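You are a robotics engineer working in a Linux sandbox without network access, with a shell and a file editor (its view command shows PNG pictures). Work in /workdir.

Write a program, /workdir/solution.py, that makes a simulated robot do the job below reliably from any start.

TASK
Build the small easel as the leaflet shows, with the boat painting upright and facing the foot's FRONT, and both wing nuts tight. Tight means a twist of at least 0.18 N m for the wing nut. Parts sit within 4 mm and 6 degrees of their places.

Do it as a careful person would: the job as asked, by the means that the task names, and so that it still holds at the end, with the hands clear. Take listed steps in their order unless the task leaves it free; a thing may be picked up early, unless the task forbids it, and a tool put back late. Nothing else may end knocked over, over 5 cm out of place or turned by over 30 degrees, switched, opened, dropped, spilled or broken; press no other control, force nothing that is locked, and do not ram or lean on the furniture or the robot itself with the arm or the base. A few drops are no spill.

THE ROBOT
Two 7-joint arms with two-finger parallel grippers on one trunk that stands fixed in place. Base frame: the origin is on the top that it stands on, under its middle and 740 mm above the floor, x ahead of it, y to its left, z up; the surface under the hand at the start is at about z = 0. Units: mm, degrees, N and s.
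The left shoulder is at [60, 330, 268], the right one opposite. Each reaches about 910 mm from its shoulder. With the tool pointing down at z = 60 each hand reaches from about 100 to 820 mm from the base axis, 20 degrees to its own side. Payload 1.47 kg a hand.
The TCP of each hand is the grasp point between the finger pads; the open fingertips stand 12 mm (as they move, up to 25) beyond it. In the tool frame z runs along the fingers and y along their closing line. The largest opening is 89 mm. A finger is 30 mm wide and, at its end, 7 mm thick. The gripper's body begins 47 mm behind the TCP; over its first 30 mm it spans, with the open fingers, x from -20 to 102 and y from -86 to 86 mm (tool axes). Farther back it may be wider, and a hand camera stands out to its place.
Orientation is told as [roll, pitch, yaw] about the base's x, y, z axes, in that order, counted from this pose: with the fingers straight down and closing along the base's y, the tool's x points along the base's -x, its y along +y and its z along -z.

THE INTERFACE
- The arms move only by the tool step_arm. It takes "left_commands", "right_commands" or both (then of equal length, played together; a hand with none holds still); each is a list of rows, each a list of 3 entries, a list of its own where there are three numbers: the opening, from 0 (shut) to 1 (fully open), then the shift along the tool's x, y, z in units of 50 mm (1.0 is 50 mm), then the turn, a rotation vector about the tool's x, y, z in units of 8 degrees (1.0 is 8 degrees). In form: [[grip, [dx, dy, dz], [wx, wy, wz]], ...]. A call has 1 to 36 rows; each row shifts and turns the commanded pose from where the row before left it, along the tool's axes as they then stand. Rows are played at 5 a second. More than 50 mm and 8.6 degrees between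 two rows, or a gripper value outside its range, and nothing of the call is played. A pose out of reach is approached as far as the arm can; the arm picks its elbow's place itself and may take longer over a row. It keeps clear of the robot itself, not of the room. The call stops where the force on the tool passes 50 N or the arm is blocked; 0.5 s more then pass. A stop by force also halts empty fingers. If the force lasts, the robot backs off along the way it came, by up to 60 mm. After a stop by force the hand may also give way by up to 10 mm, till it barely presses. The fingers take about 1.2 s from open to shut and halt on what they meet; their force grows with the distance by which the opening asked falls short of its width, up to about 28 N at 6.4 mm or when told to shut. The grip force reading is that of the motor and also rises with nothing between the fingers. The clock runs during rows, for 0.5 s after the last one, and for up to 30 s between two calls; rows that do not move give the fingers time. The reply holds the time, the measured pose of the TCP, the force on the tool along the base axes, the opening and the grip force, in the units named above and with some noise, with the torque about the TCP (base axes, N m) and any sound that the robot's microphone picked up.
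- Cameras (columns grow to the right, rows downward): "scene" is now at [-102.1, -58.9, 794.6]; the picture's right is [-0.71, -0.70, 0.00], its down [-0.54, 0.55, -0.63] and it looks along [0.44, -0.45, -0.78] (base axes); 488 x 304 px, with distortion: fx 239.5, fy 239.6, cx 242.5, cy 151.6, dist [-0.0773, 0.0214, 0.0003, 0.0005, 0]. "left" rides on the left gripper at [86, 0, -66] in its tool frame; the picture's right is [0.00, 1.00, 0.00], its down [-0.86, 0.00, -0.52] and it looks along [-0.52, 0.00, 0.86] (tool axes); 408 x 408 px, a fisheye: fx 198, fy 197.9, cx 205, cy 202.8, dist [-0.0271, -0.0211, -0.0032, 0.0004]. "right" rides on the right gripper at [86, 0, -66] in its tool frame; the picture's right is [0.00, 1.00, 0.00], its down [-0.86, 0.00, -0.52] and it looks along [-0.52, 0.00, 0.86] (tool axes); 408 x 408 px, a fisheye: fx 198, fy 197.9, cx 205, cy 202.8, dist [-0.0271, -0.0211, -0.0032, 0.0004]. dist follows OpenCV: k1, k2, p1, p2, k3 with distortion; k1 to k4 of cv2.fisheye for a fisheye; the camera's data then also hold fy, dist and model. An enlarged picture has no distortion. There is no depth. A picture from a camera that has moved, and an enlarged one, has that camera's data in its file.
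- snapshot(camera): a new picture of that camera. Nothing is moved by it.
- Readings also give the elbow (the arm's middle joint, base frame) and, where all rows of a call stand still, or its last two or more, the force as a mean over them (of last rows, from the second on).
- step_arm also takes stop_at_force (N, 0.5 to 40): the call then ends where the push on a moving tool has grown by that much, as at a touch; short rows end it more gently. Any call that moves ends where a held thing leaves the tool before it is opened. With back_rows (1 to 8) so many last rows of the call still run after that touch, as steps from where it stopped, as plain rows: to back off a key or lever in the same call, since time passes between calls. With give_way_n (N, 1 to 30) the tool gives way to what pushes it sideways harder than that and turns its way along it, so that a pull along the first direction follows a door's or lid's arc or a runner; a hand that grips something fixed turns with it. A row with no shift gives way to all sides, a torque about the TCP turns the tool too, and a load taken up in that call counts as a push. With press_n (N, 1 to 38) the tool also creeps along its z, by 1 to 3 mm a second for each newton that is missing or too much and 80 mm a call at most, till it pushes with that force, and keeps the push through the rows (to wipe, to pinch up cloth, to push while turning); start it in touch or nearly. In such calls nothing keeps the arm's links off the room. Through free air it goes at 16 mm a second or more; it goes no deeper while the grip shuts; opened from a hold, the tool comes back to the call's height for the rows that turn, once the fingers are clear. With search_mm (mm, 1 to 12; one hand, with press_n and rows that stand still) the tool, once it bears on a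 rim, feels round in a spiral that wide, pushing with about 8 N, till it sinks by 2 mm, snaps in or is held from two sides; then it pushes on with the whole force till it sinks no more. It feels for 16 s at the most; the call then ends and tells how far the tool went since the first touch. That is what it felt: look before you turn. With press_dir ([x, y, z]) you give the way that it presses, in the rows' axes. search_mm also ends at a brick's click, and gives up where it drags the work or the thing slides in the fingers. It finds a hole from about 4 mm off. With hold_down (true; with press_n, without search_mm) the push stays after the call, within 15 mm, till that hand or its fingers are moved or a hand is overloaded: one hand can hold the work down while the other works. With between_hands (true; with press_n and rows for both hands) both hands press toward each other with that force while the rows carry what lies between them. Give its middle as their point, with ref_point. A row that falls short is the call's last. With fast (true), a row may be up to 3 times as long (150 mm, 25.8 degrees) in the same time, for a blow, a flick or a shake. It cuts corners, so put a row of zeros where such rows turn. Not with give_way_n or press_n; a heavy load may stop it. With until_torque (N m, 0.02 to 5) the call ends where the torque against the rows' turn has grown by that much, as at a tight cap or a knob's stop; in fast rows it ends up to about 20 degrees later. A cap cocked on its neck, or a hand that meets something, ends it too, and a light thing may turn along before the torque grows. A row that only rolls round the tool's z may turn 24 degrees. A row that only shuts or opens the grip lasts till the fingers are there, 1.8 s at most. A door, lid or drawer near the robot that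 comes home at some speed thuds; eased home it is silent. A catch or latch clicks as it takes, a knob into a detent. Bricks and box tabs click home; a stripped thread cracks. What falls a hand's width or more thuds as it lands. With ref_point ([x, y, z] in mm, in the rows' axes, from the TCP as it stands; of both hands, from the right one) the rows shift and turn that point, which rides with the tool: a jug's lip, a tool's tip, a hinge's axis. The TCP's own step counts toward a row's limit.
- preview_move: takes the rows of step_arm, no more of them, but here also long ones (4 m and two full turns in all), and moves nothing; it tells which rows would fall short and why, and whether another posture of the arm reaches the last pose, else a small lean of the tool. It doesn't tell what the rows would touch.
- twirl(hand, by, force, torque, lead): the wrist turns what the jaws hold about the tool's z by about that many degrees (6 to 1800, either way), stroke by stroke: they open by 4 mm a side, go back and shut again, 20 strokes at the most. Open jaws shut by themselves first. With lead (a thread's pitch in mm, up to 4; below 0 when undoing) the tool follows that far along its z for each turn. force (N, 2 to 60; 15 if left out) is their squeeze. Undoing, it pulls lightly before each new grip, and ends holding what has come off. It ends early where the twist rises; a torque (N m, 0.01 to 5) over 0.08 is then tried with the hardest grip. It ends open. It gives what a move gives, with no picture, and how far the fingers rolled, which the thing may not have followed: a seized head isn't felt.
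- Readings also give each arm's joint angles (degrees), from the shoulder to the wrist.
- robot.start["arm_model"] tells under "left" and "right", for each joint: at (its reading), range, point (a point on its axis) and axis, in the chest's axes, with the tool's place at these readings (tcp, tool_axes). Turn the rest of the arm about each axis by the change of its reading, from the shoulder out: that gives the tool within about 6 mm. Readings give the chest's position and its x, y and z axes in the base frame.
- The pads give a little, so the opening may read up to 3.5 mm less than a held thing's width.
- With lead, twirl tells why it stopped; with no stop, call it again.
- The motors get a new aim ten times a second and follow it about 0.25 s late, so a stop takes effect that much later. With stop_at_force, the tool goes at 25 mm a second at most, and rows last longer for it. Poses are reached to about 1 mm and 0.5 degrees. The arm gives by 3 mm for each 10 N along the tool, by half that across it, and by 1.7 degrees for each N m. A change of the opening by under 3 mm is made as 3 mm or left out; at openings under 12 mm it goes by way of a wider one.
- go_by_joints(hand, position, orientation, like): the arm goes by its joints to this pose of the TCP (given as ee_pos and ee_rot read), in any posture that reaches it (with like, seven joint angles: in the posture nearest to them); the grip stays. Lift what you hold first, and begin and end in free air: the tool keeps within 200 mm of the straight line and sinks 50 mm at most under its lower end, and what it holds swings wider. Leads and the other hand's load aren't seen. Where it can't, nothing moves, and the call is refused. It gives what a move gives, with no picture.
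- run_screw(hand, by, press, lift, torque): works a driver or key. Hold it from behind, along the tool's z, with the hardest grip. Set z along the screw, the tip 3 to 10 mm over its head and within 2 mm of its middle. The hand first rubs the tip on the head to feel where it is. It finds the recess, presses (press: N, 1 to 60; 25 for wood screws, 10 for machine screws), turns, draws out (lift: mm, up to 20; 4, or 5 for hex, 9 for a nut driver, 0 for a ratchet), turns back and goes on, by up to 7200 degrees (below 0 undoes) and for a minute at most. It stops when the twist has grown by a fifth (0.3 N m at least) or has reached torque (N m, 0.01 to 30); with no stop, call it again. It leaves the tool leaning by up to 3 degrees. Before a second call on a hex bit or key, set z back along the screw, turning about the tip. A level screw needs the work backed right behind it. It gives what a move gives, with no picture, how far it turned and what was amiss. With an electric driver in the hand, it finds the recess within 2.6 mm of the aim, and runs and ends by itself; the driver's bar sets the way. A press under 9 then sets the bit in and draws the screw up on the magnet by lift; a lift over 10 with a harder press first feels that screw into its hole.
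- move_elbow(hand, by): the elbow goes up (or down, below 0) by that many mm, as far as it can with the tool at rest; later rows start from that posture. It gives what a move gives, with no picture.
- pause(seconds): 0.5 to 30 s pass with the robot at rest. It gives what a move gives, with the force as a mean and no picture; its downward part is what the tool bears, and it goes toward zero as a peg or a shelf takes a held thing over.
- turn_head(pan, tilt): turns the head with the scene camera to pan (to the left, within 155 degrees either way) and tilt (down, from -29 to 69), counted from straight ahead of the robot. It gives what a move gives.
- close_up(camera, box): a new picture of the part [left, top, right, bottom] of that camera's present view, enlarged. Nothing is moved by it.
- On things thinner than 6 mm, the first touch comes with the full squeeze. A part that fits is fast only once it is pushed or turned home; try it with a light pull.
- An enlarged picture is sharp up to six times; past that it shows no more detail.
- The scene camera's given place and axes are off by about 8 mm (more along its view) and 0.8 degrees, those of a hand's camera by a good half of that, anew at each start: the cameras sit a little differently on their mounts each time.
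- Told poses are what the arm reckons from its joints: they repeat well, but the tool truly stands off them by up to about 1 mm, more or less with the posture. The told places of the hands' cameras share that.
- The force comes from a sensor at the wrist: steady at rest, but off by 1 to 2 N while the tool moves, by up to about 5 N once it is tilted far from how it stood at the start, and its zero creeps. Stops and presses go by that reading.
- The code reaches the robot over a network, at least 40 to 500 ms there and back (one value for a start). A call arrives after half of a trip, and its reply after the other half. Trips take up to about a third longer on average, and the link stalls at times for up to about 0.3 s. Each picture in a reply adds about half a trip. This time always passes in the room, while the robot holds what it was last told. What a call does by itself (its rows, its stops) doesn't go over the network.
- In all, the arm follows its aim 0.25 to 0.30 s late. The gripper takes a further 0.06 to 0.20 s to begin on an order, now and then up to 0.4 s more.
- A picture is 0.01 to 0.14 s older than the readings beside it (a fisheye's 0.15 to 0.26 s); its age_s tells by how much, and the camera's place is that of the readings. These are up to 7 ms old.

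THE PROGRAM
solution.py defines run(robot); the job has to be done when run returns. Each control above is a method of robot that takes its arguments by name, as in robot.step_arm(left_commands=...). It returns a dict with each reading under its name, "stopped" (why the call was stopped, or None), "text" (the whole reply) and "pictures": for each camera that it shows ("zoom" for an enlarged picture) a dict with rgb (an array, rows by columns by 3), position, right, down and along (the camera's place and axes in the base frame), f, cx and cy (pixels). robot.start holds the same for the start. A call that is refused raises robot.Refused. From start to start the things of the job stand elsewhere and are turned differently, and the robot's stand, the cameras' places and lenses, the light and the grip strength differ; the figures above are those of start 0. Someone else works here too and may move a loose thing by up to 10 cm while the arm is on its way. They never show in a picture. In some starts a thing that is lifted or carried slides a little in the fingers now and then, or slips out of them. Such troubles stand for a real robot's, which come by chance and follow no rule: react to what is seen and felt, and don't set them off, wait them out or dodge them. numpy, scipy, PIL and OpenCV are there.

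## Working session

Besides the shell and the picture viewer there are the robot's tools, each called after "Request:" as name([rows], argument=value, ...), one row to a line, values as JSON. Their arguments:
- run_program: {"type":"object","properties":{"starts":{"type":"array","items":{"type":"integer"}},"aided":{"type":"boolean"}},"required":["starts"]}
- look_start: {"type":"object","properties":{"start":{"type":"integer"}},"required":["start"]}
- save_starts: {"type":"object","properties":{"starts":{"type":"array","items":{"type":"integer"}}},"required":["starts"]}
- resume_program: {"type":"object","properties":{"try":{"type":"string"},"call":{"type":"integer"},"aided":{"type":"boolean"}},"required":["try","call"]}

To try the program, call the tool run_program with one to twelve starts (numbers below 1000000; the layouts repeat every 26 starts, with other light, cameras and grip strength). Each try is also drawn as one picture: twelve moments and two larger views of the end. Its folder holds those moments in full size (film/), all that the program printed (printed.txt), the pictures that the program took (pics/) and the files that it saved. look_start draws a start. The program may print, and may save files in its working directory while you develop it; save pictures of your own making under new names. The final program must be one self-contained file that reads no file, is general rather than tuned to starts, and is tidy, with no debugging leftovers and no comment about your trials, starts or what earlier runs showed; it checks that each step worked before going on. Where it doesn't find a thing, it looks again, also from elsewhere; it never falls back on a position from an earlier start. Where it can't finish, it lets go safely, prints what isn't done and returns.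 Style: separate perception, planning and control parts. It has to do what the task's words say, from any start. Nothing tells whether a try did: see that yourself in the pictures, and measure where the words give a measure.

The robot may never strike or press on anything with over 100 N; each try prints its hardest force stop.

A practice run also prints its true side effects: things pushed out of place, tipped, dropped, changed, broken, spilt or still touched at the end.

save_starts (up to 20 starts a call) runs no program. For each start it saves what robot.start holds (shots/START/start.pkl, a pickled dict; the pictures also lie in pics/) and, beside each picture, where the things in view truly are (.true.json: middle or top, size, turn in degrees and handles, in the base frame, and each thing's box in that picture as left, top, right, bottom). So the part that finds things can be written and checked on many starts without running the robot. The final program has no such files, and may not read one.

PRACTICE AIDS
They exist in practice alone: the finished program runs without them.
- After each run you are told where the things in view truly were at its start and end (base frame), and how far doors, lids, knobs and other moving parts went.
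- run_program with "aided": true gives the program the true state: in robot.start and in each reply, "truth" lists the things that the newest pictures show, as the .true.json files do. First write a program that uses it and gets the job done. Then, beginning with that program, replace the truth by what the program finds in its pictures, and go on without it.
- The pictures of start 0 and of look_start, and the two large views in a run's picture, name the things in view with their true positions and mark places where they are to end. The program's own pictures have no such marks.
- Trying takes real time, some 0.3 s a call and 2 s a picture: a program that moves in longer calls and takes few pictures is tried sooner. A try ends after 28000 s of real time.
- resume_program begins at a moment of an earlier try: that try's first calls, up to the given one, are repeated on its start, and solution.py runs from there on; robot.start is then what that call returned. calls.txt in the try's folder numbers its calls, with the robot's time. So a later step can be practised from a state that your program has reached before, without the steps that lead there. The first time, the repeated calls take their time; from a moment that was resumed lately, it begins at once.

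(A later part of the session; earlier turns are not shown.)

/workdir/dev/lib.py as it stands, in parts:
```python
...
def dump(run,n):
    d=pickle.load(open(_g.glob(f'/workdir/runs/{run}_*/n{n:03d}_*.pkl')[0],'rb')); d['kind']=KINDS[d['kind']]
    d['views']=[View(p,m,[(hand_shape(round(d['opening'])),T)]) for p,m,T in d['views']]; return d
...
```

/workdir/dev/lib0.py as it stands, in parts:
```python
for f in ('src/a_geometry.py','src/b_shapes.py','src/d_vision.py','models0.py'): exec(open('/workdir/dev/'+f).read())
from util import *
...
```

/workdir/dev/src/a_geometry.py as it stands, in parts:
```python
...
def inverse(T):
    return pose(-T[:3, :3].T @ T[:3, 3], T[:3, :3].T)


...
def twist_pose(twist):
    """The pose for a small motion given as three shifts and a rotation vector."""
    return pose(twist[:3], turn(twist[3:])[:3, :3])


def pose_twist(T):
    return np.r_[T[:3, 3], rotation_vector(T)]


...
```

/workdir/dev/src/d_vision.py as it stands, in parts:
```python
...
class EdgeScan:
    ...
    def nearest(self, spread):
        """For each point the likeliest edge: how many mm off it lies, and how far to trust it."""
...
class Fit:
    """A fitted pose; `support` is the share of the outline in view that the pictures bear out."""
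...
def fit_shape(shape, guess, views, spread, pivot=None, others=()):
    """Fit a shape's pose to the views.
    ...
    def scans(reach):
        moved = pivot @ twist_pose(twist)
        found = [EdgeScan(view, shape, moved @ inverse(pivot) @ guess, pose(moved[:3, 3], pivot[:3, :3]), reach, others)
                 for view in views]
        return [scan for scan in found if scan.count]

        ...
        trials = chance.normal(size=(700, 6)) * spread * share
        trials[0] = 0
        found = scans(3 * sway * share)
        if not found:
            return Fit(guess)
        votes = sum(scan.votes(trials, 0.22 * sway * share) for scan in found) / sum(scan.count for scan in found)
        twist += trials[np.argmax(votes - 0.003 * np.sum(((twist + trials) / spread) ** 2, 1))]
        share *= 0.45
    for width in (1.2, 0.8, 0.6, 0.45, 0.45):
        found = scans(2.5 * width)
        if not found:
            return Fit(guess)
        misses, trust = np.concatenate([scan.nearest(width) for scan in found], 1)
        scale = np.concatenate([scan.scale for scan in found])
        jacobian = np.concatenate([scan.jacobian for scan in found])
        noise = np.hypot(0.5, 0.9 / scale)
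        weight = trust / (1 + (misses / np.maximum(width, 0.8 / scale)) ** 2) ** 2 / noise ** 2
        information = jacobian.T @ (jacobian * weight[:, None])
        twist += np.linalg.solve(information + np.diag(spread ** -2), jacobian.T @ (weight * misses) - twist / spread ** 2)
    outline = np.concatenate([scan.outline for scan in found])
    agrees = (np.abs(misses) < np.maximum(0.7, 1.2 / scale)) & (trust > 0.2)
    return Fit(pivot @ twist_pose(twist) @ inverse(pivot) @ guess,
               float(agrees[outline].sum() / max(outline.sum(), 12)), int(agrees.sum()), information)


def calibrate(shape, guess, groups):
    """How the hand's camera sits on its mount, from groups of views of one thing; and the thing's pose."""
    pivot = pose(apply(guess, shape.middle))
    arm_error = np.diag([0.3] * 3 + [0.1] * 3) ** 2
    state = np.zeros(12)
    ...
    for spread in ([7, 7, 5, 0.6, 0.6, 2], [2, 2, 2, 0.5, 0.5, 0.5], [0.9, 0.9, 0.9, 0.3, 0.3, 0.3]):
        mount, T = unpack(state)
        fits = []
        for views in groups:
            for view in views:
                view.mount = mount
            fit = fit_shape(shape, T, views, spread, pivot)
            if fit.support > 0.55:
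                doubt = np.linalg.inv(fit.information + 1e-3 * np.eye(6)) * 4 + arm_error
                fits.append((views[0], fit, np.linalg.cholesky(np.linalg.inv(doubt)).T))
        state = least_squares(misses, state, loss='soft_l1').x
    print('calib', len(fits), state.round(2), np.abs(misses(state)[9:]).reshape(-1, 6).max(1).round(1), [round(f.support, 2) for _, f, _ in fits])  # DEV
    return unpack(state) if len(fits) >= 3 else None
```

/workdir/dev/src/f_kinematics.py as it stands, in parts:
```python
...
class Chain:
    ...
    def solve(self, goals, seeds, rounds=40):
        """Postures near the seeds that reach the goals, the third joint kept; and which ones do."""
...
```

```bash
cd /workdir/dev && cat src/i_worker.py src/j_job.py aid.py x2.py lib.py build.py tplan.py; ls /workdir /workdir/runs /workdir/shots
```

```text
# ======================================================================================
# Control, part 2: getting about, looking, taking and putting down
# ======================================================================================

class Worker:
    """The working arm, with what it knows of the things on the table."""

    def __init__(self, robot):
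        self.arm = Arm(robot, 'right')
        self.things = []
        self.planner = Planner(self.arm.chain, self.things)
        self.held = None
        self.hold = None

    def of_kind(self, kind):
        return [thing for thing in self.things if thing.kind is kind]

    def others(self, thing):
        """The (shape, pose) pairs that may hide the thing."""
        return [(other.kind.shape, other.pose) for other in self.things if other is not thing and other is not self.held]

    @property
    def bulk(self):
        hand = hand_boxes(round(self.arm.opening))
        return hand + self.held.kind.shape.boxes.at(inverse(self.hold.tool)) if self.held else hand

    # ---- getting about

    def travel(self, posture):
        arm = self.arm
        way = self.planner.way(arm.posture, posture, self.bulk, self.planner.obstacles([self.held]))
        if way is None:
            raise Setback('there is no free way for the arm')
        departure, postures, arrival = way
        self.glide(departure)
        for posture in postures:
            arm.swing(posture)
            self.check_hold()
        self.glide(arrival)

    def glide(self, goal, **options):
        distance, angle = apart(self.arm.tool, goal)
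        stopped = self.arm.glide(goal, **options) if distance > 1.5 or angle > 1 else None
        self.check_hold()
        if stopped:
            raise Setback(f'the hand was stopped: {stopped}')

    def visit(self, target, distance, slants, **choice):
        """Go where the camera sees the target; tells whether there is such a place."""
        postures = self.planner.stations(target, distance, slants, self.bulk, **choice)
        if not len(postures):
            return False
        effort = self.planner.strain(postures) + np.abs(postures - self.arm.posture).max(1) / 40
        self.travel(postures[effort.argmin()])
        return True

    # ---- looking

    def pictures(self, *spots, wide=True):
        """A wide picture, and a close-up of each set of points."""
        views = [self.arm.snapshot()] * wide if wide else []
        views += [self.arm.close_up(points) for points in spots]
        for view in views if self.held else ():
            view.blockers.append((self.held.kind.shape, self.arm.tool @ inverse(self.hold.tool)))
        return views

    def calibrate(self):
        foot, = self.of_kind(FOOT)
        groups = []
        for slant, distance, count in ((31, 230, 4), (0, 230, 1), (52, 260, 2)):
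            for sector in np.arange(count) * 360 / count:
                if self.visit(foot.middle, distance, [slant], bearings=sector + np.linspace(0, 200 / count, 5)):
                    groups.append(self.pictures(apply(foot.pose, FOOT.shape.corners), wide=False))
        found = calibrate(FOOT.shape, foot.pose, groups)
        if found is None:
            raise Setback('the camera could not be checked against the foot')
        self.arm.mount, foot.pose = found
        foot.doubt = 0.5

    def sight(self, thing, around):
        """Measure a loose thing from where the hand is; tells whether it is where it was thought to be."""
        near = thing.kind.shape.edges[:, :3]
        near = apply(thing.pose, near)
        near = near[np.linalg.norm(near - around, axis=1) < 100]
        views = self.pictures(near)
        far = 2 + 1.5 * thing.doubt
        size = np.linalg.norm(np.ptp(thing.kind.shape.corners, axis=0))
        fit = fit_shape(thing.kind.shape, thing.pose, views, [far, far, 0.5, 0.15, 0.15, 100 * far / size], others=self.others(thing))
        note('sight', thing, fit, views)  # DEV
        if fit.support < 0.5:
            return False
        thing.pose, thing.doubt = fit.pose, 1.0
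        return True

    def measure_hold(self, views=None):
        """Measure how the held thing sits between the fingers."""
        shape, tool = self.held.kind.shape, self.arm.tool
        if views is None:
            points = apply(inverse(self.hold.tool), shape.edges[:, :3])
            views = self.pictures(apply(tool, points[points[:, 0] > min(10, points[:, 0].max() - 30)]))
        bare = [View(view.picture, view.mount, view.blockers[:1]) for view in views]
        pivot = tool @ shift(z=fingertip_depth(self.hold.width) - 6)
        fit = fit_shape(shape, tool @ inverse(self.hold.tool), bare, [1.5, 0.4, 1.2, 0.4, 1.2, 0.3], pivot)
        self.held.pose = tool @ inverse(self.hold.tool)  # DEV
        note('hold', self.held, fit, bare, pivot)  # DEV
        if fit.support < 0.45:
            raise Setback(f'the {self.held.kind.name} does not sit in the fingers as it should')
        self.hold = Grasp(inverse(fit.pose) @ tool, self.hold.width, self.hold.cost)

    # ---- taking and putting down

    def check_hold(self):
        if self.held:
            self.held.pose = self.arm.tool @ inverse(self.hold.tool)
            if not -4 < self.arm.opening - self.hold.width < 2.5:
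                raise Setback(f'the {self.held.kind.name} is not between the fingers')

    def take(self, thing, transfer):
        arm, grasp = self.arm, transfer.grasp
        self.travel(transfer.hover)
        arm.jaws(transfer.opening + 10)
        if not self.sight(thing, (thing.pose @ grasp.tool)[:3, 3]):
            raise Setback(f'the {thing.kind.name} is not where it was')
        arm.jaws(transfer.opening)
        tool = level(thing.pose, thing.kind) @ grasp.tool
        self.glide(raised(tool, 30))
        arm.hold_at(raised(tool, 30), 0.6)
        if arm.glide(tool, stop_at_force=6):
            note('touch', arm.tool[2, 3] - tool[2, 3], arm.force)  # DEV
            if arm.tool[2, 3] > tool[2, 3] + 2.5:
                raise Setback(f'the fingers met something over the {thing.kind.name}')
        arm.jaws(0)
        arm.rest()
        grip = inverse(thing.pose) @ arm.tool
        centred = grip @ shift(y=(inverse(grip) @ grasp.tool)[1, 3])
        self.held, self.hold = thing, Grasp(pose(centred[:3, 3], grasp.tool[:3, :3]), grasp.width, grasp.cost)
        note('closed', arm.opening, arm.force, pose_twist(inverse(grasp.tool) @ grip))  # DEV
        self.check_hold()
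        self.glide(raised(arm.tool, 45), step=12)
        self.measure_hold()

    def release(self):
        """Open the fingers and draw the hand back."""
        arm = self.arm
        self.held.pose = arm.tool @ inverse(self.hold.tool)
        arm.jaws(self.hold.width + 8)
        self.held = self.hold = None
        clear = self.planner.escape(arm.tool, self.bulk, self.planner.obstacles(), arm.posture)
        if clear is None:
            raise Setback('there is no free way back for the hand')
        self.glide(clear)


def level(T, kind):
    """The nearest pose in which a thing of this kind lies flat, with its middle kept."""
    rests = [rest @ twin for rest in kind.rests for twin in kind.twins]
    up = max((rest[2, :3] for rest in rests), key=lambda axis: axis @ T[2, :3])
    middle = pose(apply(T, kind.shape.middle))
    return middle @ turn(np.degrees(np.cross(T[:3, :3] @ up, Z))) @ inverse(middle) @ T


# ======================================================================================
# The job: the leaflet's steps
# ======================================================================================

class Builder(Worker):
    """Puts the easel together, part by part."""

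    @property
    def foot(self):
        return self.of_kind(FOOT)[0]

    def built(self, kind):
        return [thing for thing in self.of_kind(kind) if thing.place is not None]

    def free_places(self, kind):
        return [place for place in kind.places if not any(thing.place is place for thing in self.things)]

    def choose(self, kind):
        targets = [self.foot.pose @ place @ twin for place in self.free_places(kind) for twin in kind.twins]
        options = [(self.planner.transfer(thing, targets, kind.travel, kind.grasps), thing)
                   for thing in self.of_kind(kind) if thing.place is None]
        transfer, thing = min((option for option in options if option[0]), key=lambda option: option[0].cost)
        return thing, transfer

    def sockets(self, kind, place):
        """The built things that a part goes onto, each with the point of it that the part meets first."""
        if kind in (RAIL, UPRIGHT):
            points = along_x((-SPAN, SPAN), 55, 28) if kind is RAIL else [place[:3, 3] + 22 * Z]
            return [(self.foot, np.array(points))]
        if kind in (PAINTING, CUP):
            ledge, = self.built(LEDGE)
            points = along_x((-SPAN, SPAN), -3, 12) if kind is PAINTING else [(place[0, 3], -3, 12)]
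            return [(ledge, np.array(points))]
        return [(upright, np.array([(0, 0, 222)])) for upright in self.built(UPRIGHT)
                if kind is not NUT or upright.place[0, 3] == place[0, 3]]

    def aim(self, place, target):
        """Look at the sockets from both sides, the part in hand, and tell the pose that the part is to take."""
        arm, kind = self.arm, self.held.kind
        sockets = self.sockets(kind, place)
        entry = raised(target @ self.hold.tool, kind.travel + 22)
        obstacles = self.planner.obstacles([self.held])
        views = []
        for side in (1, -1):
            for offset in ASIDE[kind]:
                aside = raised(entry, 10) @ shift(y=side * offset)
                way = line(arm.tool, aside)
                if (self.planner.tool_room(way, self.bulk, obstacles).min() > 3
                        and self.planner.posture_for(way, obstacles, arm.posture)[0] is not None):
                    self.glide(aside)
                    spots = [apply(host.pose, point) + box_corners(box(-20, 20, -20, 20, -20, 14))
                             for host, points in sockets for point in points]
                    views += self.pictures(*spots, wide=False)
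                    break
        self.glide(entry)
        for host, points in sockets:
            pivot = pose(apply(host.pose, points).mean(0))
            shape = SOCKET_SHAPES.get(host.kind, host.kind.shape)
            fit = fit_shape(shape, host.pose, views, [2.5, 2.5, 1, 0.3, 0.3, 0.8], pivot, self.others(host))
            note('socket', host, fit, views, pivot, shape)  # DEV
            if fit.support < 0.4:
                raise Setback(f'the {host.kind.name} is not where it was')
            host.pose = fit.pose
        seen = np.vstack([apply(host.pose, points) for host, points in sockets])
        meant = np.vstack([apply(np.eye(4) if host.place is None else host.place, points) for host, points in sockets])
        if len(seen) == 2:
            yaw = bearing(seen[1] - seen[0]) - bearing(meant[1] - meant[0])
        else:
            yaw = bearing((sockets[0][0] if kind is not NUT else self.foot).pose[:3, 0])
        frame = pose(seen.mean(0)) @ turn(Z, yaw) @ pose(-meant.mean(0))
        return min((frame @ place @ twin for twin in kind.twins), key=lambda T: apart(T, target)[1])

    def build_in(self, kind):
        arm = self.arm
        thing, transfer = self.choose(kind)
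        place = min(self.free_places(kind), key=lambda P: apart(self.foot.pose @ P, transfer.target)[0])
        note('plan', kind.name, transfer.grasp.cost, transfer.cost, transfer.opening)  # DEV
        self.take(thing, transfer)
        self.travel(transfer.entry)
        target = self.aim(place, transfer.target)
        self.measure_hold()
        self.lower(target, kind)
        thing.place, thing.doubt = place, 0.5
        self.release()

    def lower(self, target, kind):
        arm = self.arm
        seat = target @ self.hold.tool
        arm.hold_at(raised(seat, kind.travel + 5))
        note('over', pose_twist(inverse(target) @ arm.tool @ inverse(self.hold.tool)), arm.force)  # DEV
        while True:
            left = arm.tool[2, 3] - seat[2, 3]
            stopped = arm.glide(raised(seat, max(left - 40, -3)), step=5, stop_at_force=8)
            arm.rest()
            note('down', pose_twist(inverse(target) @ arm.tool @ inverse(self.hold.tool)), arm.force, arm.torque, stopped)  # DEV
            if stopped or left < 37:
                break
        self.pictures(apply(arm.tool @ inverse(self.hold.tool), kind.shape.corners))  # DEV


ASIDE = {RAIL: (60, 40, 25), UPRIGHT: (40, 25), LEDGE: (85, 60, 40), PAINTING: (40, 25), CLAMP: (85, 60, 40),
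         HEAD_RAIL: (75, 55, 35), NUT: (40, 25), CUP: (40, 25, 15)}
SOCKET_SHAPES = {UPRIGHT: make_upright().shape.drop_edges(lambda x, y, z: z < 160)}

NAMES={'canvas clamp':CLAMP,'canvas holder':HOLDER,'dipper cup':CUP,'easel foot':FOOT,'easel ledge':LEDGE,'easel upright':UPRIGHT,'head rail':HEAD_RAIL,'leaflet':LEAFLET,'notched back rail':RAIL,'small boat painting':PAINTING,'wing nut':NUT}
def things_of(tr):
    out=[]
    for t in tr:
        k=NAMES.get(t['name'])
        if k is None: continue
        x,y,z=t['centre']
        if k is LEAFLET: out.append(Thing(k,shift(x,y)@turn(Z,t['yaw']),10)); continue
        T=k.resting(x,y,t['yaw'],1 if (k is NUT and t['tilt']>45) else 0)
        if k is PAINTING: T=raised(T,8)
        out.append(Thing(k,T,1.5))
    return out
np.set_printoptions(precision=2,suppress=True,linewidth=170)
_n=[0]
def draw(view,items,k=1.5,others=()):
    im=cv2.resize(view.rgb,None,fx=k,fy=k,interpolation=cv2.INTER_CUBIC)
    for sh,T in items:
        sc=EdgeScan(view,sh,T,T,2,others)
        if sc.count:
            for p,o in zip(sc.pixels,sc.outline): cv2.circle(im,tuple(np.round((p*k+(k-1)/2)*8).astype(int)),7,(0,255,0) if o else (0,128,255),-1,cv2.LINE_AA,3)
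    return im
KINDS=[FOOT,RAIL,UPRIGHT,LEDGE,PAINTING,CLAMP,HEAD_RAIL,NUT,CUP,HOLDER,LEAFLET]
DUMP=False; RESUME=None; _B=[None]; _calls=[0]
class Spy:
    def __init__(s,r): s._r=r; s.start=r.start; s.Refused=r.Refused
    def __getattr__(s,k):
        f=getattr(s._r,k)
        def g(**a):
            try: return f(**a)
            finally: _calls[0]+=1
        return g
def checkpoint():
    import pickle
    b=_B[0]
    if b is None: return
    d=dict(things=[(KINDS.index(t.kind),t.pose,t.doubt,None if t.place is None else [i for i,P in enumerate(t.kind.places) if P is t.place][0]) for t in b.things],
      mount=b.arm.mount,grip=b.arm.grip,held=None if b.held is None else b.things.index(b.held),hold=None if b.hold is None else vars(b.hold),
      extra={k:v for k,v in vars(b).items() if isinstance(v,(np.ndarray,float,int))},table=getattr(b.planner,'table',None),lens={k:v for k,v in b.arm.lens.picture.items() if k!='rgb'})
    with open('ck.pkl','ab') as f: pickle.dump((_calls[0],d),f)
def restore(robot,d):
    robot.start['pictures']={'right':dict(d['lens'],rgb=np.zeros((408,408,3),np.uint8)),'left':dict(d['lens'],rgb=np.zeros((408,408,3),np.uint8))}
    b=Builder(robot); _B[0]=b
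    b.things+=[Thing(KINDS[k],T,dd,None if p is None else KINDS[k].places[p]) for k,T,dd,p in d['things']]
    b.arm.mount,b.arm.grip=d['mount'],d['grip']; vars(b).update(d['extra'])
    if d['table'] is not None: b.planner.table=d['table']
    if d['held'] is not None: b.held,b.hold=b.things[d['held']],Grasp(**d['hold'])
    return b
def note(tag,*a):
    checkpoint(); print(f'[{_calls[0]}]',end=' ')
    if len(a)>1 and isinstance(a[1],Fit):
        th,fit,views=a[:3]; P=a[3] if len(a)>3 else pose(th.middle); sh=a[4] if len(a)>4 else th.kind.shape
        _n[0]+=1
        print(f'{tag}#{_n[0]}',th.kind.name,'sup %.2f n %d'%(fit.support,fit.points),pose_twist(inverse(P)@fit.pose@inverse(th.pose)@P),flush=True)
        if DUMP:
            import pickle; pickle.dump(dict(kind=KINDS.index(th.kind),guess=th.pose,fit=fit.pose,pivot=P,views=[(v.picture,v.mount,v.blockers[0][1] if v.blockers else None) for v in views],opening=_B[0].arm.opening),open(f'n{_n[0]:03d}_{tag}.pkl','wb'))
        ims=[draw(v,[(sh,fit.pose)]) for v in views[:4]]
        if ims: cv2.imwrite(f'n{_n[0]:03d}_{tag}.jpg',np.hstack(ims)[:,:,::-1])
    else: print(tag,*[round(float(x),2) if isinstance(x,(float,np.floating)) else x for x in a],flush=True)
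def aided_setup(robot):
    """both arms up, left parked, things from the truth"""
    robot=Spy(robot)
    if RESUME:
        import pickle,base64; _calls[0],d=pickle.loads(base64.b64decode(RESUME)); return restore(robot,d)
    b=_B[0]=Builder(robot); L=Arm(robot,'left'); tr={}
    def add(r):
        for t in r.get('truth',[]): tr[(t['name'],round(t['centre'][0]/10),round(t['centre'][1]/10))]=t
    add(robot.start)
    L.glide(raised(L.tool,50)); L.swing(L.chain.postures(pose((280,480,380),TOOL_DOWN)@turn(Z,180))[0][0,0])
    b.arm.readings=L.readings; b.arm.glide(raised(b.arm.tool,50))
    b.arm.swing(b.arm.chain.postures(pose((400,-250,380),TOOL_DOWN)@turn(Z,180))[0][0,0])
    add(robot.snapshot(camera='right')); add(robot.snapshot(camera='scene')); add(robot.snapshot(camera='left'))
    b.things+=things_of(tr.values()); print(len(b.things),'things')
    return b
DUMP=True
def run(robot):
    b=aided_setup(robot); b.calibrate()
    b.measure_hold_=b.measure_hold
    def mh():
        h=b.hold; b.measure_hold_()
        if b.held.kind is UPRIGHT: b.hold=h
    b.measure_hold=mh
    for kind in LEAFLET_STEPS[:3]: b.build_in(kind); note('done',kind.name)
import glob as _g
for _f in sorted(_g.glob('/workdir/dev/src/*.py')): exec(compile(open(_f).read(),_f,'exec'))
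exec(open('/workdir/dev/aid.py').read())
from util import *
import pickle,time
from layouts import truth
def dump(run,n):
    d=pickle.load(open(_g.glob(f'/workdir/runs/{run}_*/n{n:03d}_*.pkl')[0],'rb')); d['kind']=KINDS[d['kind']]
    d['views']=[View(p,m,[(hand_shape(round(d['opening'])),T)]) for p,m,T in d['views']]; return d
def start(s): return pickle.load(open(f'/workdir/shots/{s}/start.pkl','rb'))
def worst(pl,tools,bulk,without):
    b=bulk.at(tools); out=[]
    for t in pl.things:
        if t in without: continue
        g=b.gaps(t.kind.shape.boxes.at(t.pose,t.doubt)); out.append((round(g.min(),1),t.kind.name,int(g.argmin()%len(bulk.radii))))
    g=b.gaps(pl.trunk); out.append((round(g.min(),1),'trunk',int(g.argmin()%len(bulk.radii))))
    return [(float(a),b,c) for a,b,c in sorted(out)[:1]]
def why(pl,th,targets,travel,grasps,n=6):
    ob=pl.obstacles([th]); k=0
    for g in sorted(grasps,key=lambda g:g.cost):
        tool=th.pose@g.tool
        if tool[2,2]>-.4: continue
        p=pl.picking(th,g,ob)
        if not p: print('  pick',g.cost,worst(pl,line(raised(tool,55),tool),hand_boxes(g.width+6),[th]),pl.chain.postures(raised(tool,55))[0][0,0].round(),pl.chain.postures(raised(tool,55))[1][0])
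        else:
            for T in targets[:4]:
                t=T@g.tool; way=line(raised(t,travel+22),t); Q,ok=pl.chain.postures(way[0])
                print('  place',g.cost,pl.placing(th,g,T,travel,ob) is not None,worst(pl,way,hand_boxes(g.width),[th]),Q[0,0].round(),ok[0],pl.arm_room(Q[0,:1],ob).round())
        k+=1
        if k>=n: break
import sys,glob,re
# build.py [extra files...]: dev build;  build.py final: without DEV lines
final=sys.argv[1:]==['final']
s=''.join(open(f).read() for f in sorted(glob.glob('/workdir/dev/src/*.py')))
if final: s=''.join(l for l in s.splitlines(True) if not l.rstrip().endswith('# DEV'))
else:
    s+=open('/workdir/dev/aid.py').read()
    if '@' in sys.argv:
        import pickle,base64
        i=sys.argv.index('@'); run,call=sys.argv[i+1],int(sys.argv[i+2]); del sys.argv[i:]
        f=open(glob.glob(f'/workdir/runs/{run}_*/ck.pkl')[0],'rb'); best=None
        while f.peek(1):
            c,d=pickle.load(f)
            if c<=call: best=(c,d)
        print('checkpoint',best[0]); s+='RESUME=%r\n'%base64.b64encode(pickle.dumps((call,best[1]))).decode()
    for f in sys.argv[1:]: s+='\n'+open('/workdir/dev/'+f).read()
open('/workdir/solution.py','w').write(s); compile(s,'s','exec'); print(len(s.splitlines()),'lines')
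from lib import *
import sys
for s in (map(int,sys.argv[1:]) if sys.argv[1:] else range(26)):
    t0=time.time()
    things=things_of(truth(s)); ch=Chain(start(s),'right'); pl=Planner(ch,things)
    foot=[t for t in things if t.kind is FOOT][0]; foot.doubt=0.5
    line_=f'{s:2d} '
    q=np.array([20,0,0,90,0,90,20.])
    for kind in LEAFLET_STEPS:
        best=None
        for th in things:
            if th.kind is kind and th.place is None:
                if kind is NUT and th.pose[2,2]<.5: th.pose=NUT.resting(*th.middle[:2],0)
                free=[P for P in kind.places if not any(t.place is P for t in things)]
                tr=pl.transfer(th,[foot.pose@P@S for P in free for S in kind.twins],kind.travel,kind.grasps)
                if tr and (best is None or tr.cost<best[1].cost): best=(th,tr)
        if best is None:
            line_+=f' {kind.name[:4]}:FAIL'; th=[t for t in things if t.kind is kind and t.place is None][0]

            if sys.argv[1:]: print(kind.name); why(pl,th,[foot.pose@P@S for P in free for S in kind.twins],kind.travel,kind.grasps,4)
            th.place=free[0]; th.pose=foot.pose@th.place; th.doubt=.5; continue
        th,tr=best
        r1=pl.route(q,tr.hover,hand_boxes(tr.opening),pl.obstacles())
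        bulk=hand_boxes(tr.grasp.width)+kind.shape.boxes.at(inverse(tr.grasp.tool))
        r2=pl.route(tr.hover,tr.entry,bulk,pl.obstacles([th]))
        th.pose=tr.target; th.doubt=.5
        th.place=min(free,key=lambda P:apart(foot.pose@P,tr.target)[0])
        e=pl.escape(tr.target@tr.grasp.tool,hand_boxes(tr.grasp.width+8),pl.obstacles())
        q=ch.solve(e,tr.entry)[0][0]
        line_+=f' {kind.name[:4]}:{tr.grasp.cost:.0f}/{tr.cost:.1f}'+''.join('!' if r is None else '.' if len(r)==1 else "'" for r in(r1,r2))
    print(line_,round(time.time()-t0,1),flush=True)
/workdir:
dev
lst.py
pics
runs
shots
solution.py
start0

/workdir/runs:
002_start1
004_start1
005_start1
006_start1
007_start1
008_start1
009_start1
010_start1
011_start1
012_start1
013_start7
014_start7
015_start7

/workdir/shots:
0
1
10
11
12
13
14
15
16
17
18
19
2
20
21
22
23
24
25
3
4
5
6
7
8
9
```

```bash
cd /workdir/dev && cat util.py layouts.py mont.py; ls /workdir/runs/015_start7 /workdir/shots/7 /workdir/shots/7/pics; cat /workdir/runs/015_start7/printed.txt; python - <<'E'
import json,glob
print(open(glob.glob('/workdir/shots/7/pics/*scene.true.json')[0]).read()[:3000])
E
```

```text
import json,cv2,numpy as np,glob,os,sys
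np.set_printoptions(precision=2,suppress=True,linewidth=170)
def load(run,i):
    f=glob.glob(f'/workdir/runs/{run}*/pics/{i:03d}_*.png')[0] if isinstance(i,int) else glob.glob(f'/workdir/runs/{run}*/pics/{i}.png')[0]
    d=json.load(open(f[:-4]+'.json'))
    d={k:(np.array(v) if isinstance(v,list) else v) for k,v in d.items()}
    d['rgb']=cv2.imread(f)[:,:,::-1].copy(); return d
def grid(ims,cols):
    H=max(i.shape[0] for i in ims);W=max(i.shape[1] for i in ims)
    ims=[cv2.copyMakeBorder(i,0,H-i.shape[0],0,W-i.shape[1],0) for i in ims]
    while len(ims)%cols: ims.append(ims[0]*0)
    return np.vstack([np.hstack(ims[i:i+cols]) for i in range(0,len(ims),cols)])
def save(f,im): cv2.imwrite('/workdir/dev/'+f,np.ascontiguousarray(im[:,:,::-1]))
import json,pickle,sys,glob
import numpy as np, cv2
def truth(s):
    th={}
    for c in ['scene','left','right']:
        for t in json.load(open(f'/workdir/shots/{s}/pics/000_{c}.true.json'))['things']:
            th[(t['name'],tuple(t['centre']))]=t
    return [th[k] for k in sorted(th)]
if __name__=='__main__':
  tiles=[]
  for s in range(26):
    im=np.full((390,330,3),255,np.uint8)
    P=lambda x,y:(int(130-y*0.22*1.0-20),int(300-x*0.22))
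    P=lambda x,y:(int(90-y*0.25),int(300-x*0.25))
    cv2.putText(im,str(s),(5,20),0,0.6,(0,0,0),1)
    for y in(330,-330):
        cv2.circle(im,P(60,y),18,(0,0,0),1)
    for t in truth(s):
        c=np.array(t['centre'][:2]);a=np.radians(t['yaw']);sz=t['size']
        l,w=sz[0],sz[1]
        if t['tilt']==90: w=sz[2]
        u=np.array([np.cos(a),np.sin(a)]);v=np.array([-u[1],u[0]])
        pts=np.array([P(*(c+i*l/2*u+j*w/2*v)) for i,j in[(1,1),(1,-1),(-1,-1),(-1,1)]])
        col={'easel foot':(0,0,255),'easel upright':(0,160,0),'easel ledge':(255,0,0),'head rail':(0,160,255),'canvas clamp':(255,0,255),'notched back rail':(160,160,0),'leaflet':(128,128,128)}.get(t['name'],(0,0,0))
        cv2.polylines(im,[pts],True,col,1,cv2.LINE_AA)
        if t['name'] in('easel foot','small boat painting','leaflet'): cv2.line(im,P(*c),P(*(c-v*w*.5-v*30)),col,1)
        if t['tilt'] not in (0,) and t['name']!='easel upright': cv2.circle(im,P(*c),2,(0,0,255),-1)
    tiles.append(im[60:330])
    cv2.putText(tiles[-1],str(s),(5,20),0,0.6,(0,0,0),1)
    print(s,[(t['name'][:12],t['tilt']) for t in truth(s) if t['tilt']!=0 and t['name']!='easel upright'],len(truth(s)), [t['size'] for t in truth(s) if t['name'] in('easel foot','small boat painting','easel ledge')],set(t['name'] for t in truth(s))-set(t['name'] for t in truth(0)))
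  while len(tiles)%6: tiles.append(tiles[0]*0)
  cv2.imwrite('/workdir/dev/lay.png',np.vstack([np.hstack(tiles[i:i+6]) for i in range(0,len(tiles),6)]))
import sys,cv2,numpy as np
# mont.py out cols scale files...
out,cols,sc=sys.argv[1],int(sys.argv[2]),float(sys.argv[3])
ims=[]
for f in sys.argv[4:]:
    im=cv2.resize(cv2.imread(f),None,fx=sc,fy=sc,interpolation=cv2.INTER_CUBIC if sc>=1 else cv2.INTER_AREA)
    cv2.putText(im,f.split('/')[-1][:-4],(3,12),0,0.4,(0,255,255),1); ims.append(im)
H=max(i.shape[0] for i in ims);W=max(i.shape[1] for i in ims)
ims=[cv2.copyMakeBorder(i,0,H-i.shape[0],0,W-i.shape[1],0) for i in ims]
while len(ims)%cols: ims.append(ims[0]*0)
cv2.imwrite(out,np.vstack([np.hstack(ims[i:i+cols]) for i in range(0,len(ims),cols)]))
/workdir/runs/015_start7:
calls.txt
ck.pkl
film
film.png
n001_sight.jpg
n001_sight.pkl
n002_hold.jpg
n002_hold.pkl
n003_socket.jpg
n003_socket.pkl
n004_hold.jpg
n004_hold.pkl
n005_sight.jpg
n005_sight.pkl
n006_hold.jpg
n006_hold.pkl
n007_socket.jpg
n007_socket.pkl
n008_hold.jpg
n008_hold.pkl
n009_sight.jpg
n009_sight.pkl
n010_hold.jpg
n010_hold.pkl
n011_socket.jpg
n011_socket.pkl
n012_hold.jpg
n012_hold.pkl
pics
printed.txt
solution.py

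/workdir/shots/7:
pics
start.pkl

/workdir/shots/7/pics:
000_left.json
000_left.png
000_left.true.json
000_right.json
000_right.png
000_right.true.json
000_scene.json
000_scene.png
000_scene.true.json
14 things
calib 7 [ 3.47  1.99  5.67 -0.03  0.37 -0.02  0.23  0.3  -0.22  0.06  0.01  0.21] [0.5 0.4 0.4 0.5 1.8 1.4 0.8] [0.92, 0.92, 0.96, 0.99, 0.96, 0.92, 0.96]
[33] plan back rail 0.0 0.19 38
[40] sight#1 back rail sup 1.00 n 203 [-0.06  0.78 -0.37 -0.03  0.02 -0.35]
[50] closed 16.1 [-0.1  0.   0.1] [0.09 0.26 0.03 0.1  0.23 0.05]
[54] hold#2 back rail sup 0.98 n 137 [-0.02 -0.44  0.42 -0.12 -0.37 -0.09]
[65] socket#3 foot sup 1.00 n 446 [-0.28  0.36  0.08  0.19 -0.08  0.09]
[68] hold#4 back rail sup 0.95 n 133 [-1.14 -0.28  0.5  -0.07 -0.34  0.05]
[76] over [ 0.65  0.4  31.98 -0.11 -0.01 -0.05] [-0.1  0.1 -0.3]
[78] down [ 0.31 -0.53 -0.52 -0.01 -0.21  0.25] [-1.4  0.1  3.4] [ 0.01  0.07 -0.06] None
[82] done back rail
[82] plan upright 0 1.52 42
[88] sight#5 upright sup 0.96 n 375 [-1.16  0.52  0.22 -0.03  0.03 -0.22]
[98] closed 19.9 [-0.3  0.   0.2] [-0.33  0.28 -0.51  0.14  0.14 -0.34]
[102] hold#6 upright sup 0.97 n 267 [ 0.53 -0.53  0.8  -0.17 -0.58  0.17]
[112] socket#7 foot sup 0.85 n 568 [-0.22 -0.69 -0.35 -0.09 -0.    0.05]
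[115] hold#8 upright sup 0.93 n 260 [ 0.08  0.18  1.43 -0.3  -0.4   0.21]
[117] over [-0.01 -0.03 26.85  0.1   0.    0.05] [-0.3  0.  -0.8]
[119] down [ 0.62  0.46  0.21  0.   -0.17  0.1 ] [-2.2  0.1  5.2] [ 0.12 -0.01 -0.03] None
[123] done upright
[123] plan upright 1 2.02 42
[130] sight#9 upright sup 0.96 n 310 [-0.61  1.03 -0.34 -0.02  0.01  0.02]
[136] closed 19.9 [0.  0.3 0.4] [-0.35 -0.05  0.14 -0.04  0.03 -0.05]
[140] hold#10 upright sup 0.95 n 258 [-0.36 -0.4   0.45 -0.13 -0.23  0.05]
[151] socket#11 foot sup 0.94 n 394 [ 1.19 -0.19 -0.16 -0.19  0.11 -0.09]
[154] hold#12 upright sup 0.94 n 254 [-0.58 -0.53  0.37 -0.07 -0.21  0.01]
[162] over [ 0.6   0.05 26.98  0.1  -0.28 -0.05] [-0.4  0.1 -0.5]
[164] down [ 0.03  0.2  -0.3   0.4   0.07  0.31] [-1.6  0.5  5.5] [-0.1   0.18  0.04] None
[168] done upright
{"time_s": 0.0, "things": [{"name": "easel foot", "centre": [551.0, -260.0, 22.0], "size": [172.0, 170.0, 44.0], "yaw": 136.0, "tilt": 0, "foot_top_z": [0.0, 44.0], "box": [232, 120, 280, 159]}, {"name": "notched back rail", "centre": [394.0, -6.0, 13.0], "size": [172.0, 16.0, 26.0], "yaw": -127.0, "tilt": 0, "foot_top_z": [0.0, 26.0], "box": [191, 167, 229, 185]}, {"name": "easel upright", "centre": [698.0, -296.0, 7.0], "size": [28.0, 14.0, 238.0], "yaw": 136.0, "tilt": 90, "foot_top_z": [0.0, 14.0], "box": [236, 109, 275, 127]}, {"name": "dipper cup", "centre": [499.0, 0.0, 16.0], "size": [37.0, 37.0, 32.0], "yaw": -67.0, "tilt": 0, "foot_top_z": [0.0, 32.0], "box": [200, 152, 209, 161]}, {"name": "easel upright", "centre": [720.0, -377.0, 7.0], "size": [28.0, 14.0, 238.0], "yaw": 148.0, "tilt": 90, "foot_top_z": [0.0, 14.0], "box": [247, 107, 289, 120]}, {"name": "dipper cup", "centre": [471.0, -362.0, 16.0], "size": [37.0, 37.0, 32.0], "yaw": -11.0, "tilt":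 0, "foot_top_z": [0.0, 32.0], "box": [278, 142, 286, 152]}, {"name": "easel ledge", "centre": [732.0, -517.0, 11.0], "size": [270.0, 54.0, 21.0], "yaw": -125.0, "tilt": 0, "foot_top_z": [0.0, 21.0], "box": [266, 99, 315, 118]}, {"name": "small boat painting", "centre": [296.0, -157.0, 68.0], "size": [160.0, 16.0, 120.0], "yaw": 163.0, "tilt": 0, "foot_top_z": [8.0, 128.0], "box": [248, 157, 254, 208]}, {"name": "canvas clamp", "centre": [666.0, -135.0, 11.0], "size": [190.0, 46.0, 22.0], "yaw": -48.0, "tilt": 0, "foot_top_z": [0.0, 22.0], "box": [211, 113, 241, 140]}, {"name": "head rail", "centre": [482.0, -157.0, 6.0], "size": [184.0, 24.0, 12.0], "yaw": -133.0, "tilt": 0, "foot_top_z": [0.0, 12.0], "box": [221, 145, 258, 166]}, {"name": "wing nut", "centre": [396.0, 84.0, 11.0], "size": [38.0, 17.0, 21.0], "yaw": -171.0, "tilt": 0, "foot_top_z": [0.0, 21.0]}, {"name": "wing nut", "centre": [320.0, 44.0, 9.0], "size": [38.0, 17.0, 21.0], "yaw": -86.0, "tilt": 90, "foot_top_z": [0.0, 17.0], "box": [196, 191, 205, 198]}, {"name": "leaflet", "centre": [370.0, -564.0, 133.0], "size": [420.0, 193.0, 265.0], "yaw": 129.0, "tilt": 0, "foot_top_z": [0.0, 265.0], "box": [290, 116, 365, 183]}, {"name": "canvas holder", "centre": [296.0, -157.0, 15.0], "size": [120.0, 60.0, 30.0], "yaw": 163.0, "tilt": 0, "foot_top_z": [0.0, 30.0], "box": [242, 174, 257, 204]}]}
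```

View /workdir/start0/pics/000_scene.png

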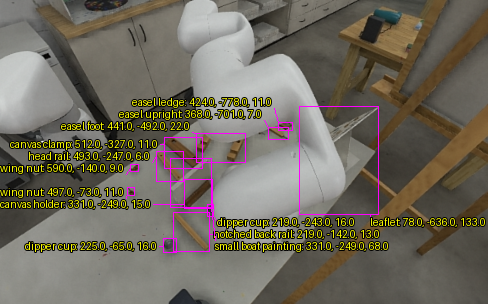

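View /workdir/dev/lay.png

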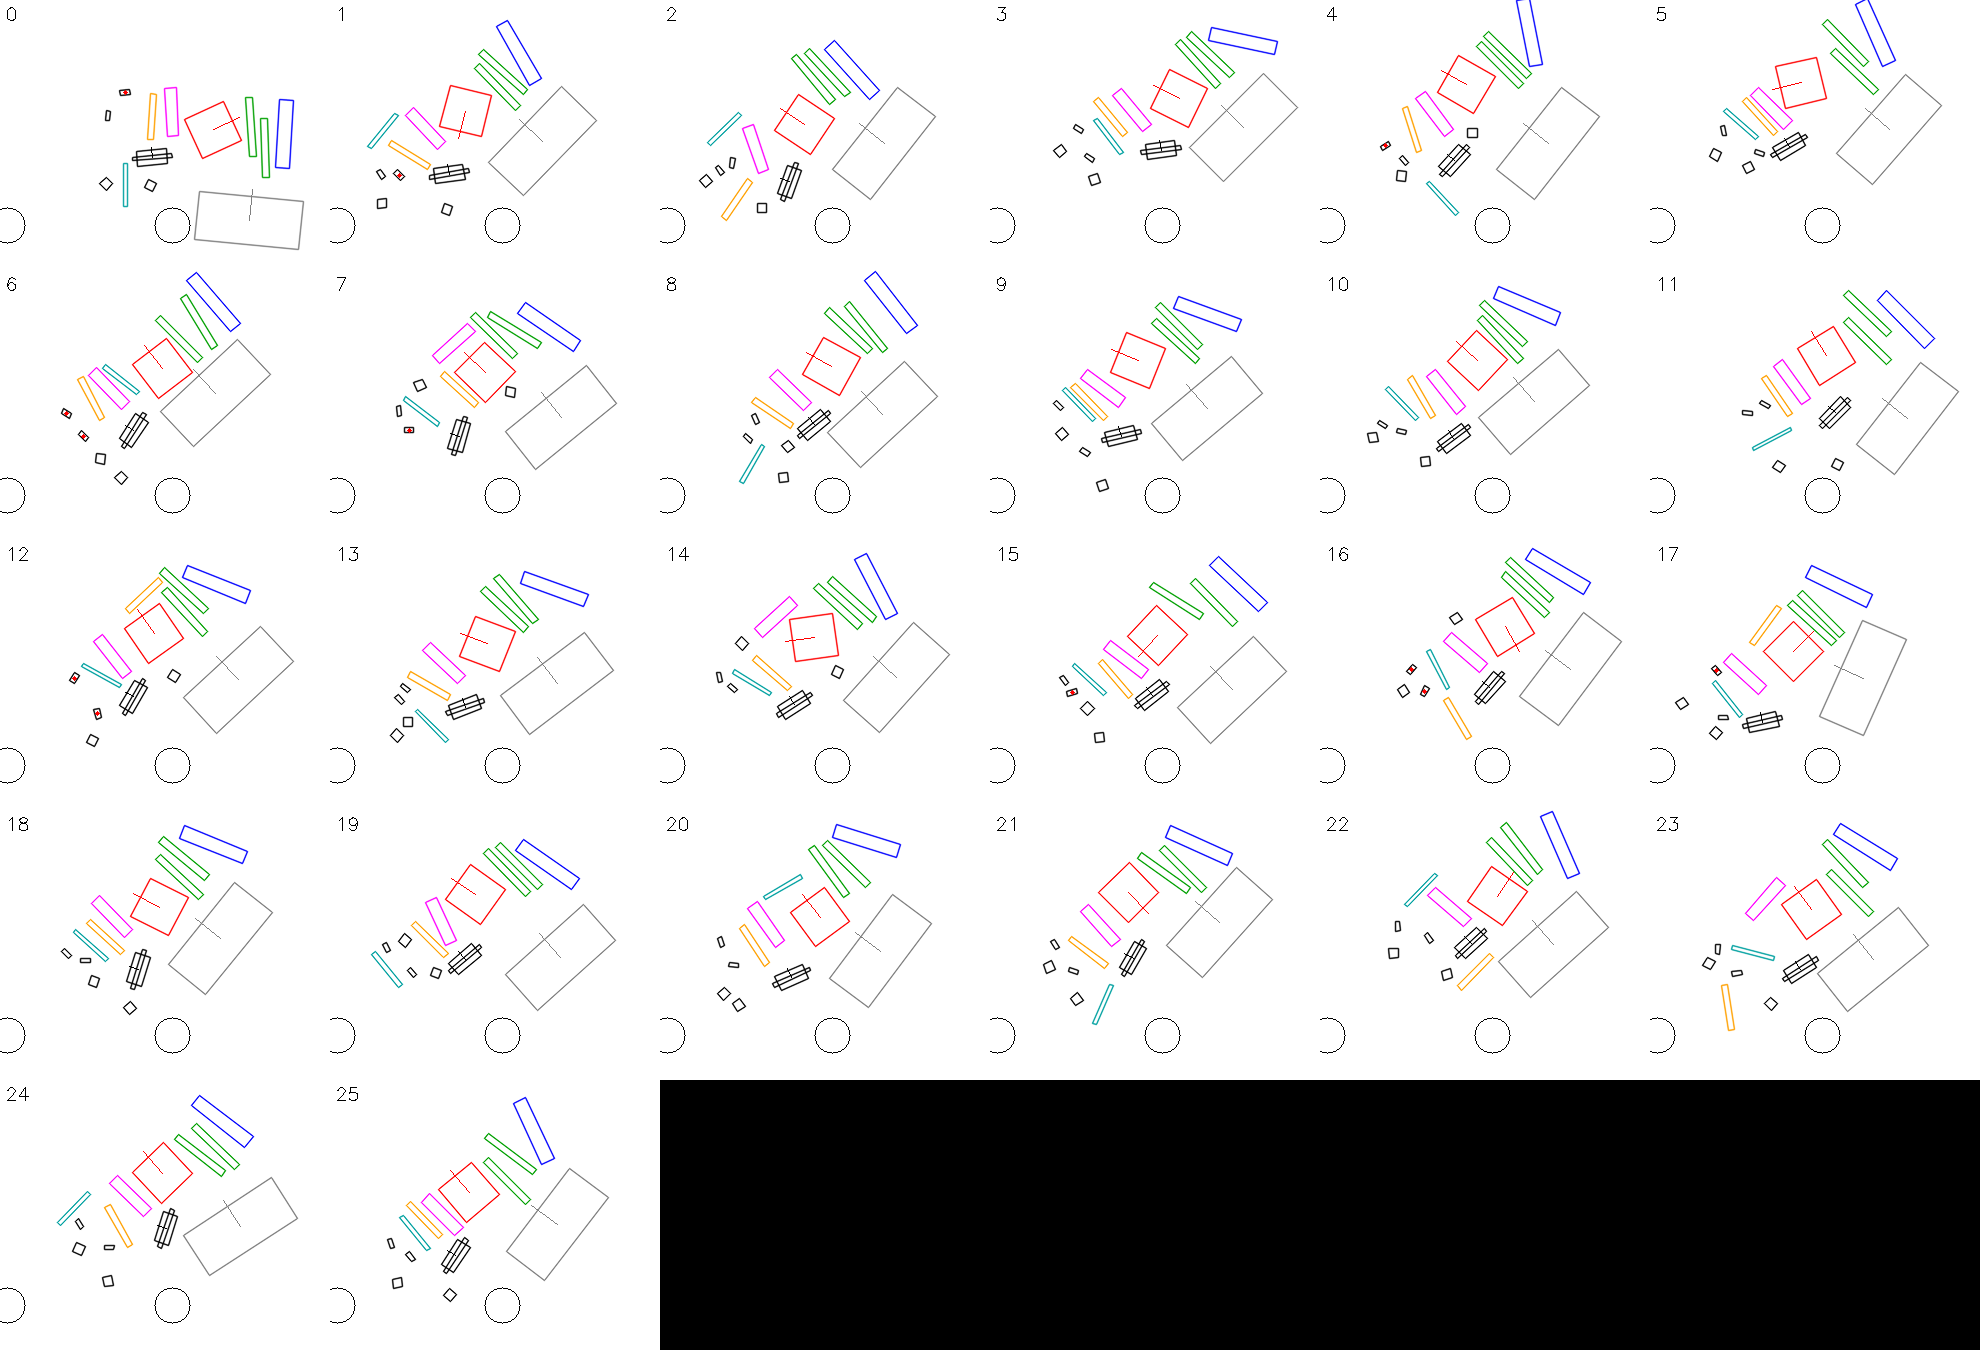

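View /workdir/runs/015_start7/film.png

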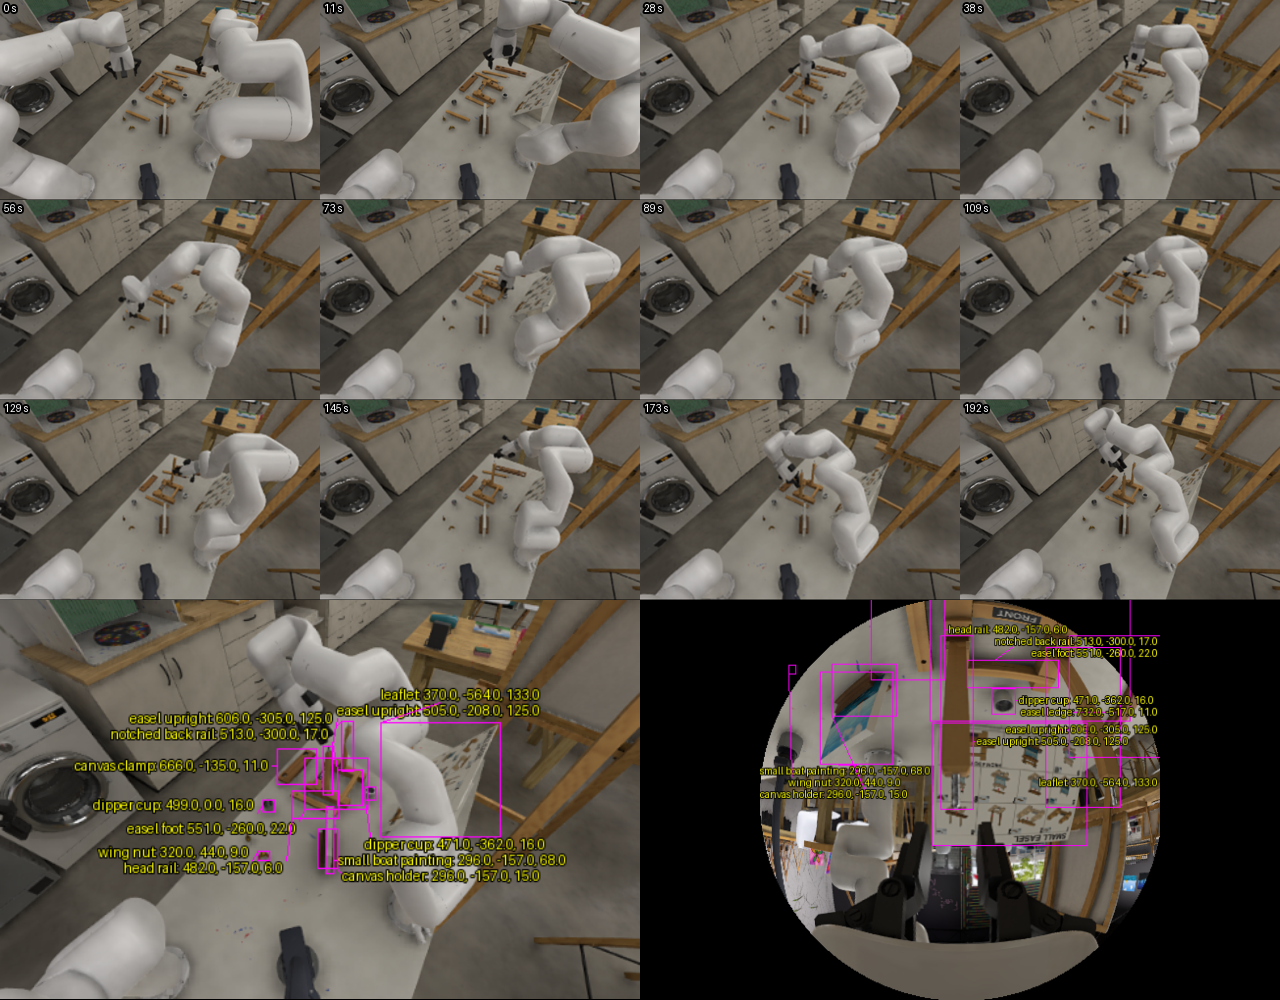

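```bash
cd /workdir/dev && python - <<'E'
import re
p='src/d_vision.py'; s=open(p).read()
old=s[s.index("    for width in (1.2, 0.8, 0.6, 0.45, 0.45):"):s.index("def calibrate(")]
new='''    for width in (1.2, 0.8, 0.6, 0.45, 0.45):
        found = scans(2.5 * width)
        if not found:
            return Fit(guess)
        misses, trust = np.concatenate([scan.nearest(width) for scan in found], 1)
        scale, outline, jacobian = (np.concatenate([getattr(scan, name) for scan in found])
                                    for name in ('scale', 'outline', 'jacobian'))
        noise = np.hypot(0.5, 0.9 / scale)
        weight = trust / (1 + (misses / np.maximum(width, 0.8 / scale)) ** 2) ** 2 / noise ** 2 * min(1, 100 / len(scale))
        # Blur makes a whole outline look wider or narrower, which must not be taken for distance.
        swell = 0.4 * outline / scale
        shared = weight * swell / np.sqrt(1 + weight @ swell ** 2)
        weighted = jacobian.T * weight - np.outer(jacobian.T @ shared, shared)
        information = weighted @ jacobian
        twist += np.linalg.solve(information + np.diag(spread ** -2), weighted @ misses - twist / spread ** 2)
    agrees = (np.abs(misses) < np.maximum(0.7, 1.2 / scale)) & (trust > 0.2)
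    return Fit(pivot @ twist_pose(twist) @ inverse(pivot) @ guess,
               float(agrees[outline].sum() / max(outline.sum(), 12)), int(agrees.sum()), information)


'''
s=s.replace(old,new).replace("np.eye(6)) * 4 + arm_error","np.eye(6)) + arm_error")
open(p,'w').write(s)
E
cat > t.py <<'E'
from lib import *
for run,ns in (('015',(2,4,6,8,10,12)),('014',(2,4,6,8))):
  for n in ns:
    try: d=dump(run,n)
    except Exception as e: continue
    out=[]
    for views in (d['views'],d['views'][1:]):
      for sp in ([1,0.4,1,.3,.8,.3],):
        f=fit_shape(d['kind'].shape,d['guess'],views,sp,d['pivot'])
        out.append((pose_twist(inverse(d['guess'])@f.pose)[:3],round(f.support,2)))
    print(run,n,d['kind'].name,pose_twist(inverse(d['guess'])@d['fit'])[:3],*out)
E
python t.py
```

```text
015 2 back rail [ 0.09 -0.42 -0.41] (array([ 0.07, -0.41, -0.23]), 0.98) (array([ 0.04, -0.3 , -0.28]), 1.0)
015 4 back rail [ 1.2  -0.27 -0.51] (array([ 1.11, -0.27, -0.35]), 0.95) (array([ 1.14, -0.16, -0.21]), 1.0)
015 6 upright [ 0.08  1.43 -0.79] (array([ 0.13,  0.9 , -0.57]), 0.97) (array([ 0.07,  1.01, -0.57]), 1.0)
015 8 upright [-0.85  1.87 -0.81] (array([-0.79,  1.02, -0.39]), 0.94) (array([-0.85,  1.26, -0.46]), 1.0)
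015 10 upright [ 0.14  1.02 -0.02] (array([0.18, 0.7 , 0.16]), 0.96) (array([0.13, 1.14, 0.03]), 1.0)
015 12 upright [0.42 1.09 0.19] (array([0.45, 0.9 , 0.3 ]), 0.92) (array([0.37, 1.  , 0.35]), 1.0)
```

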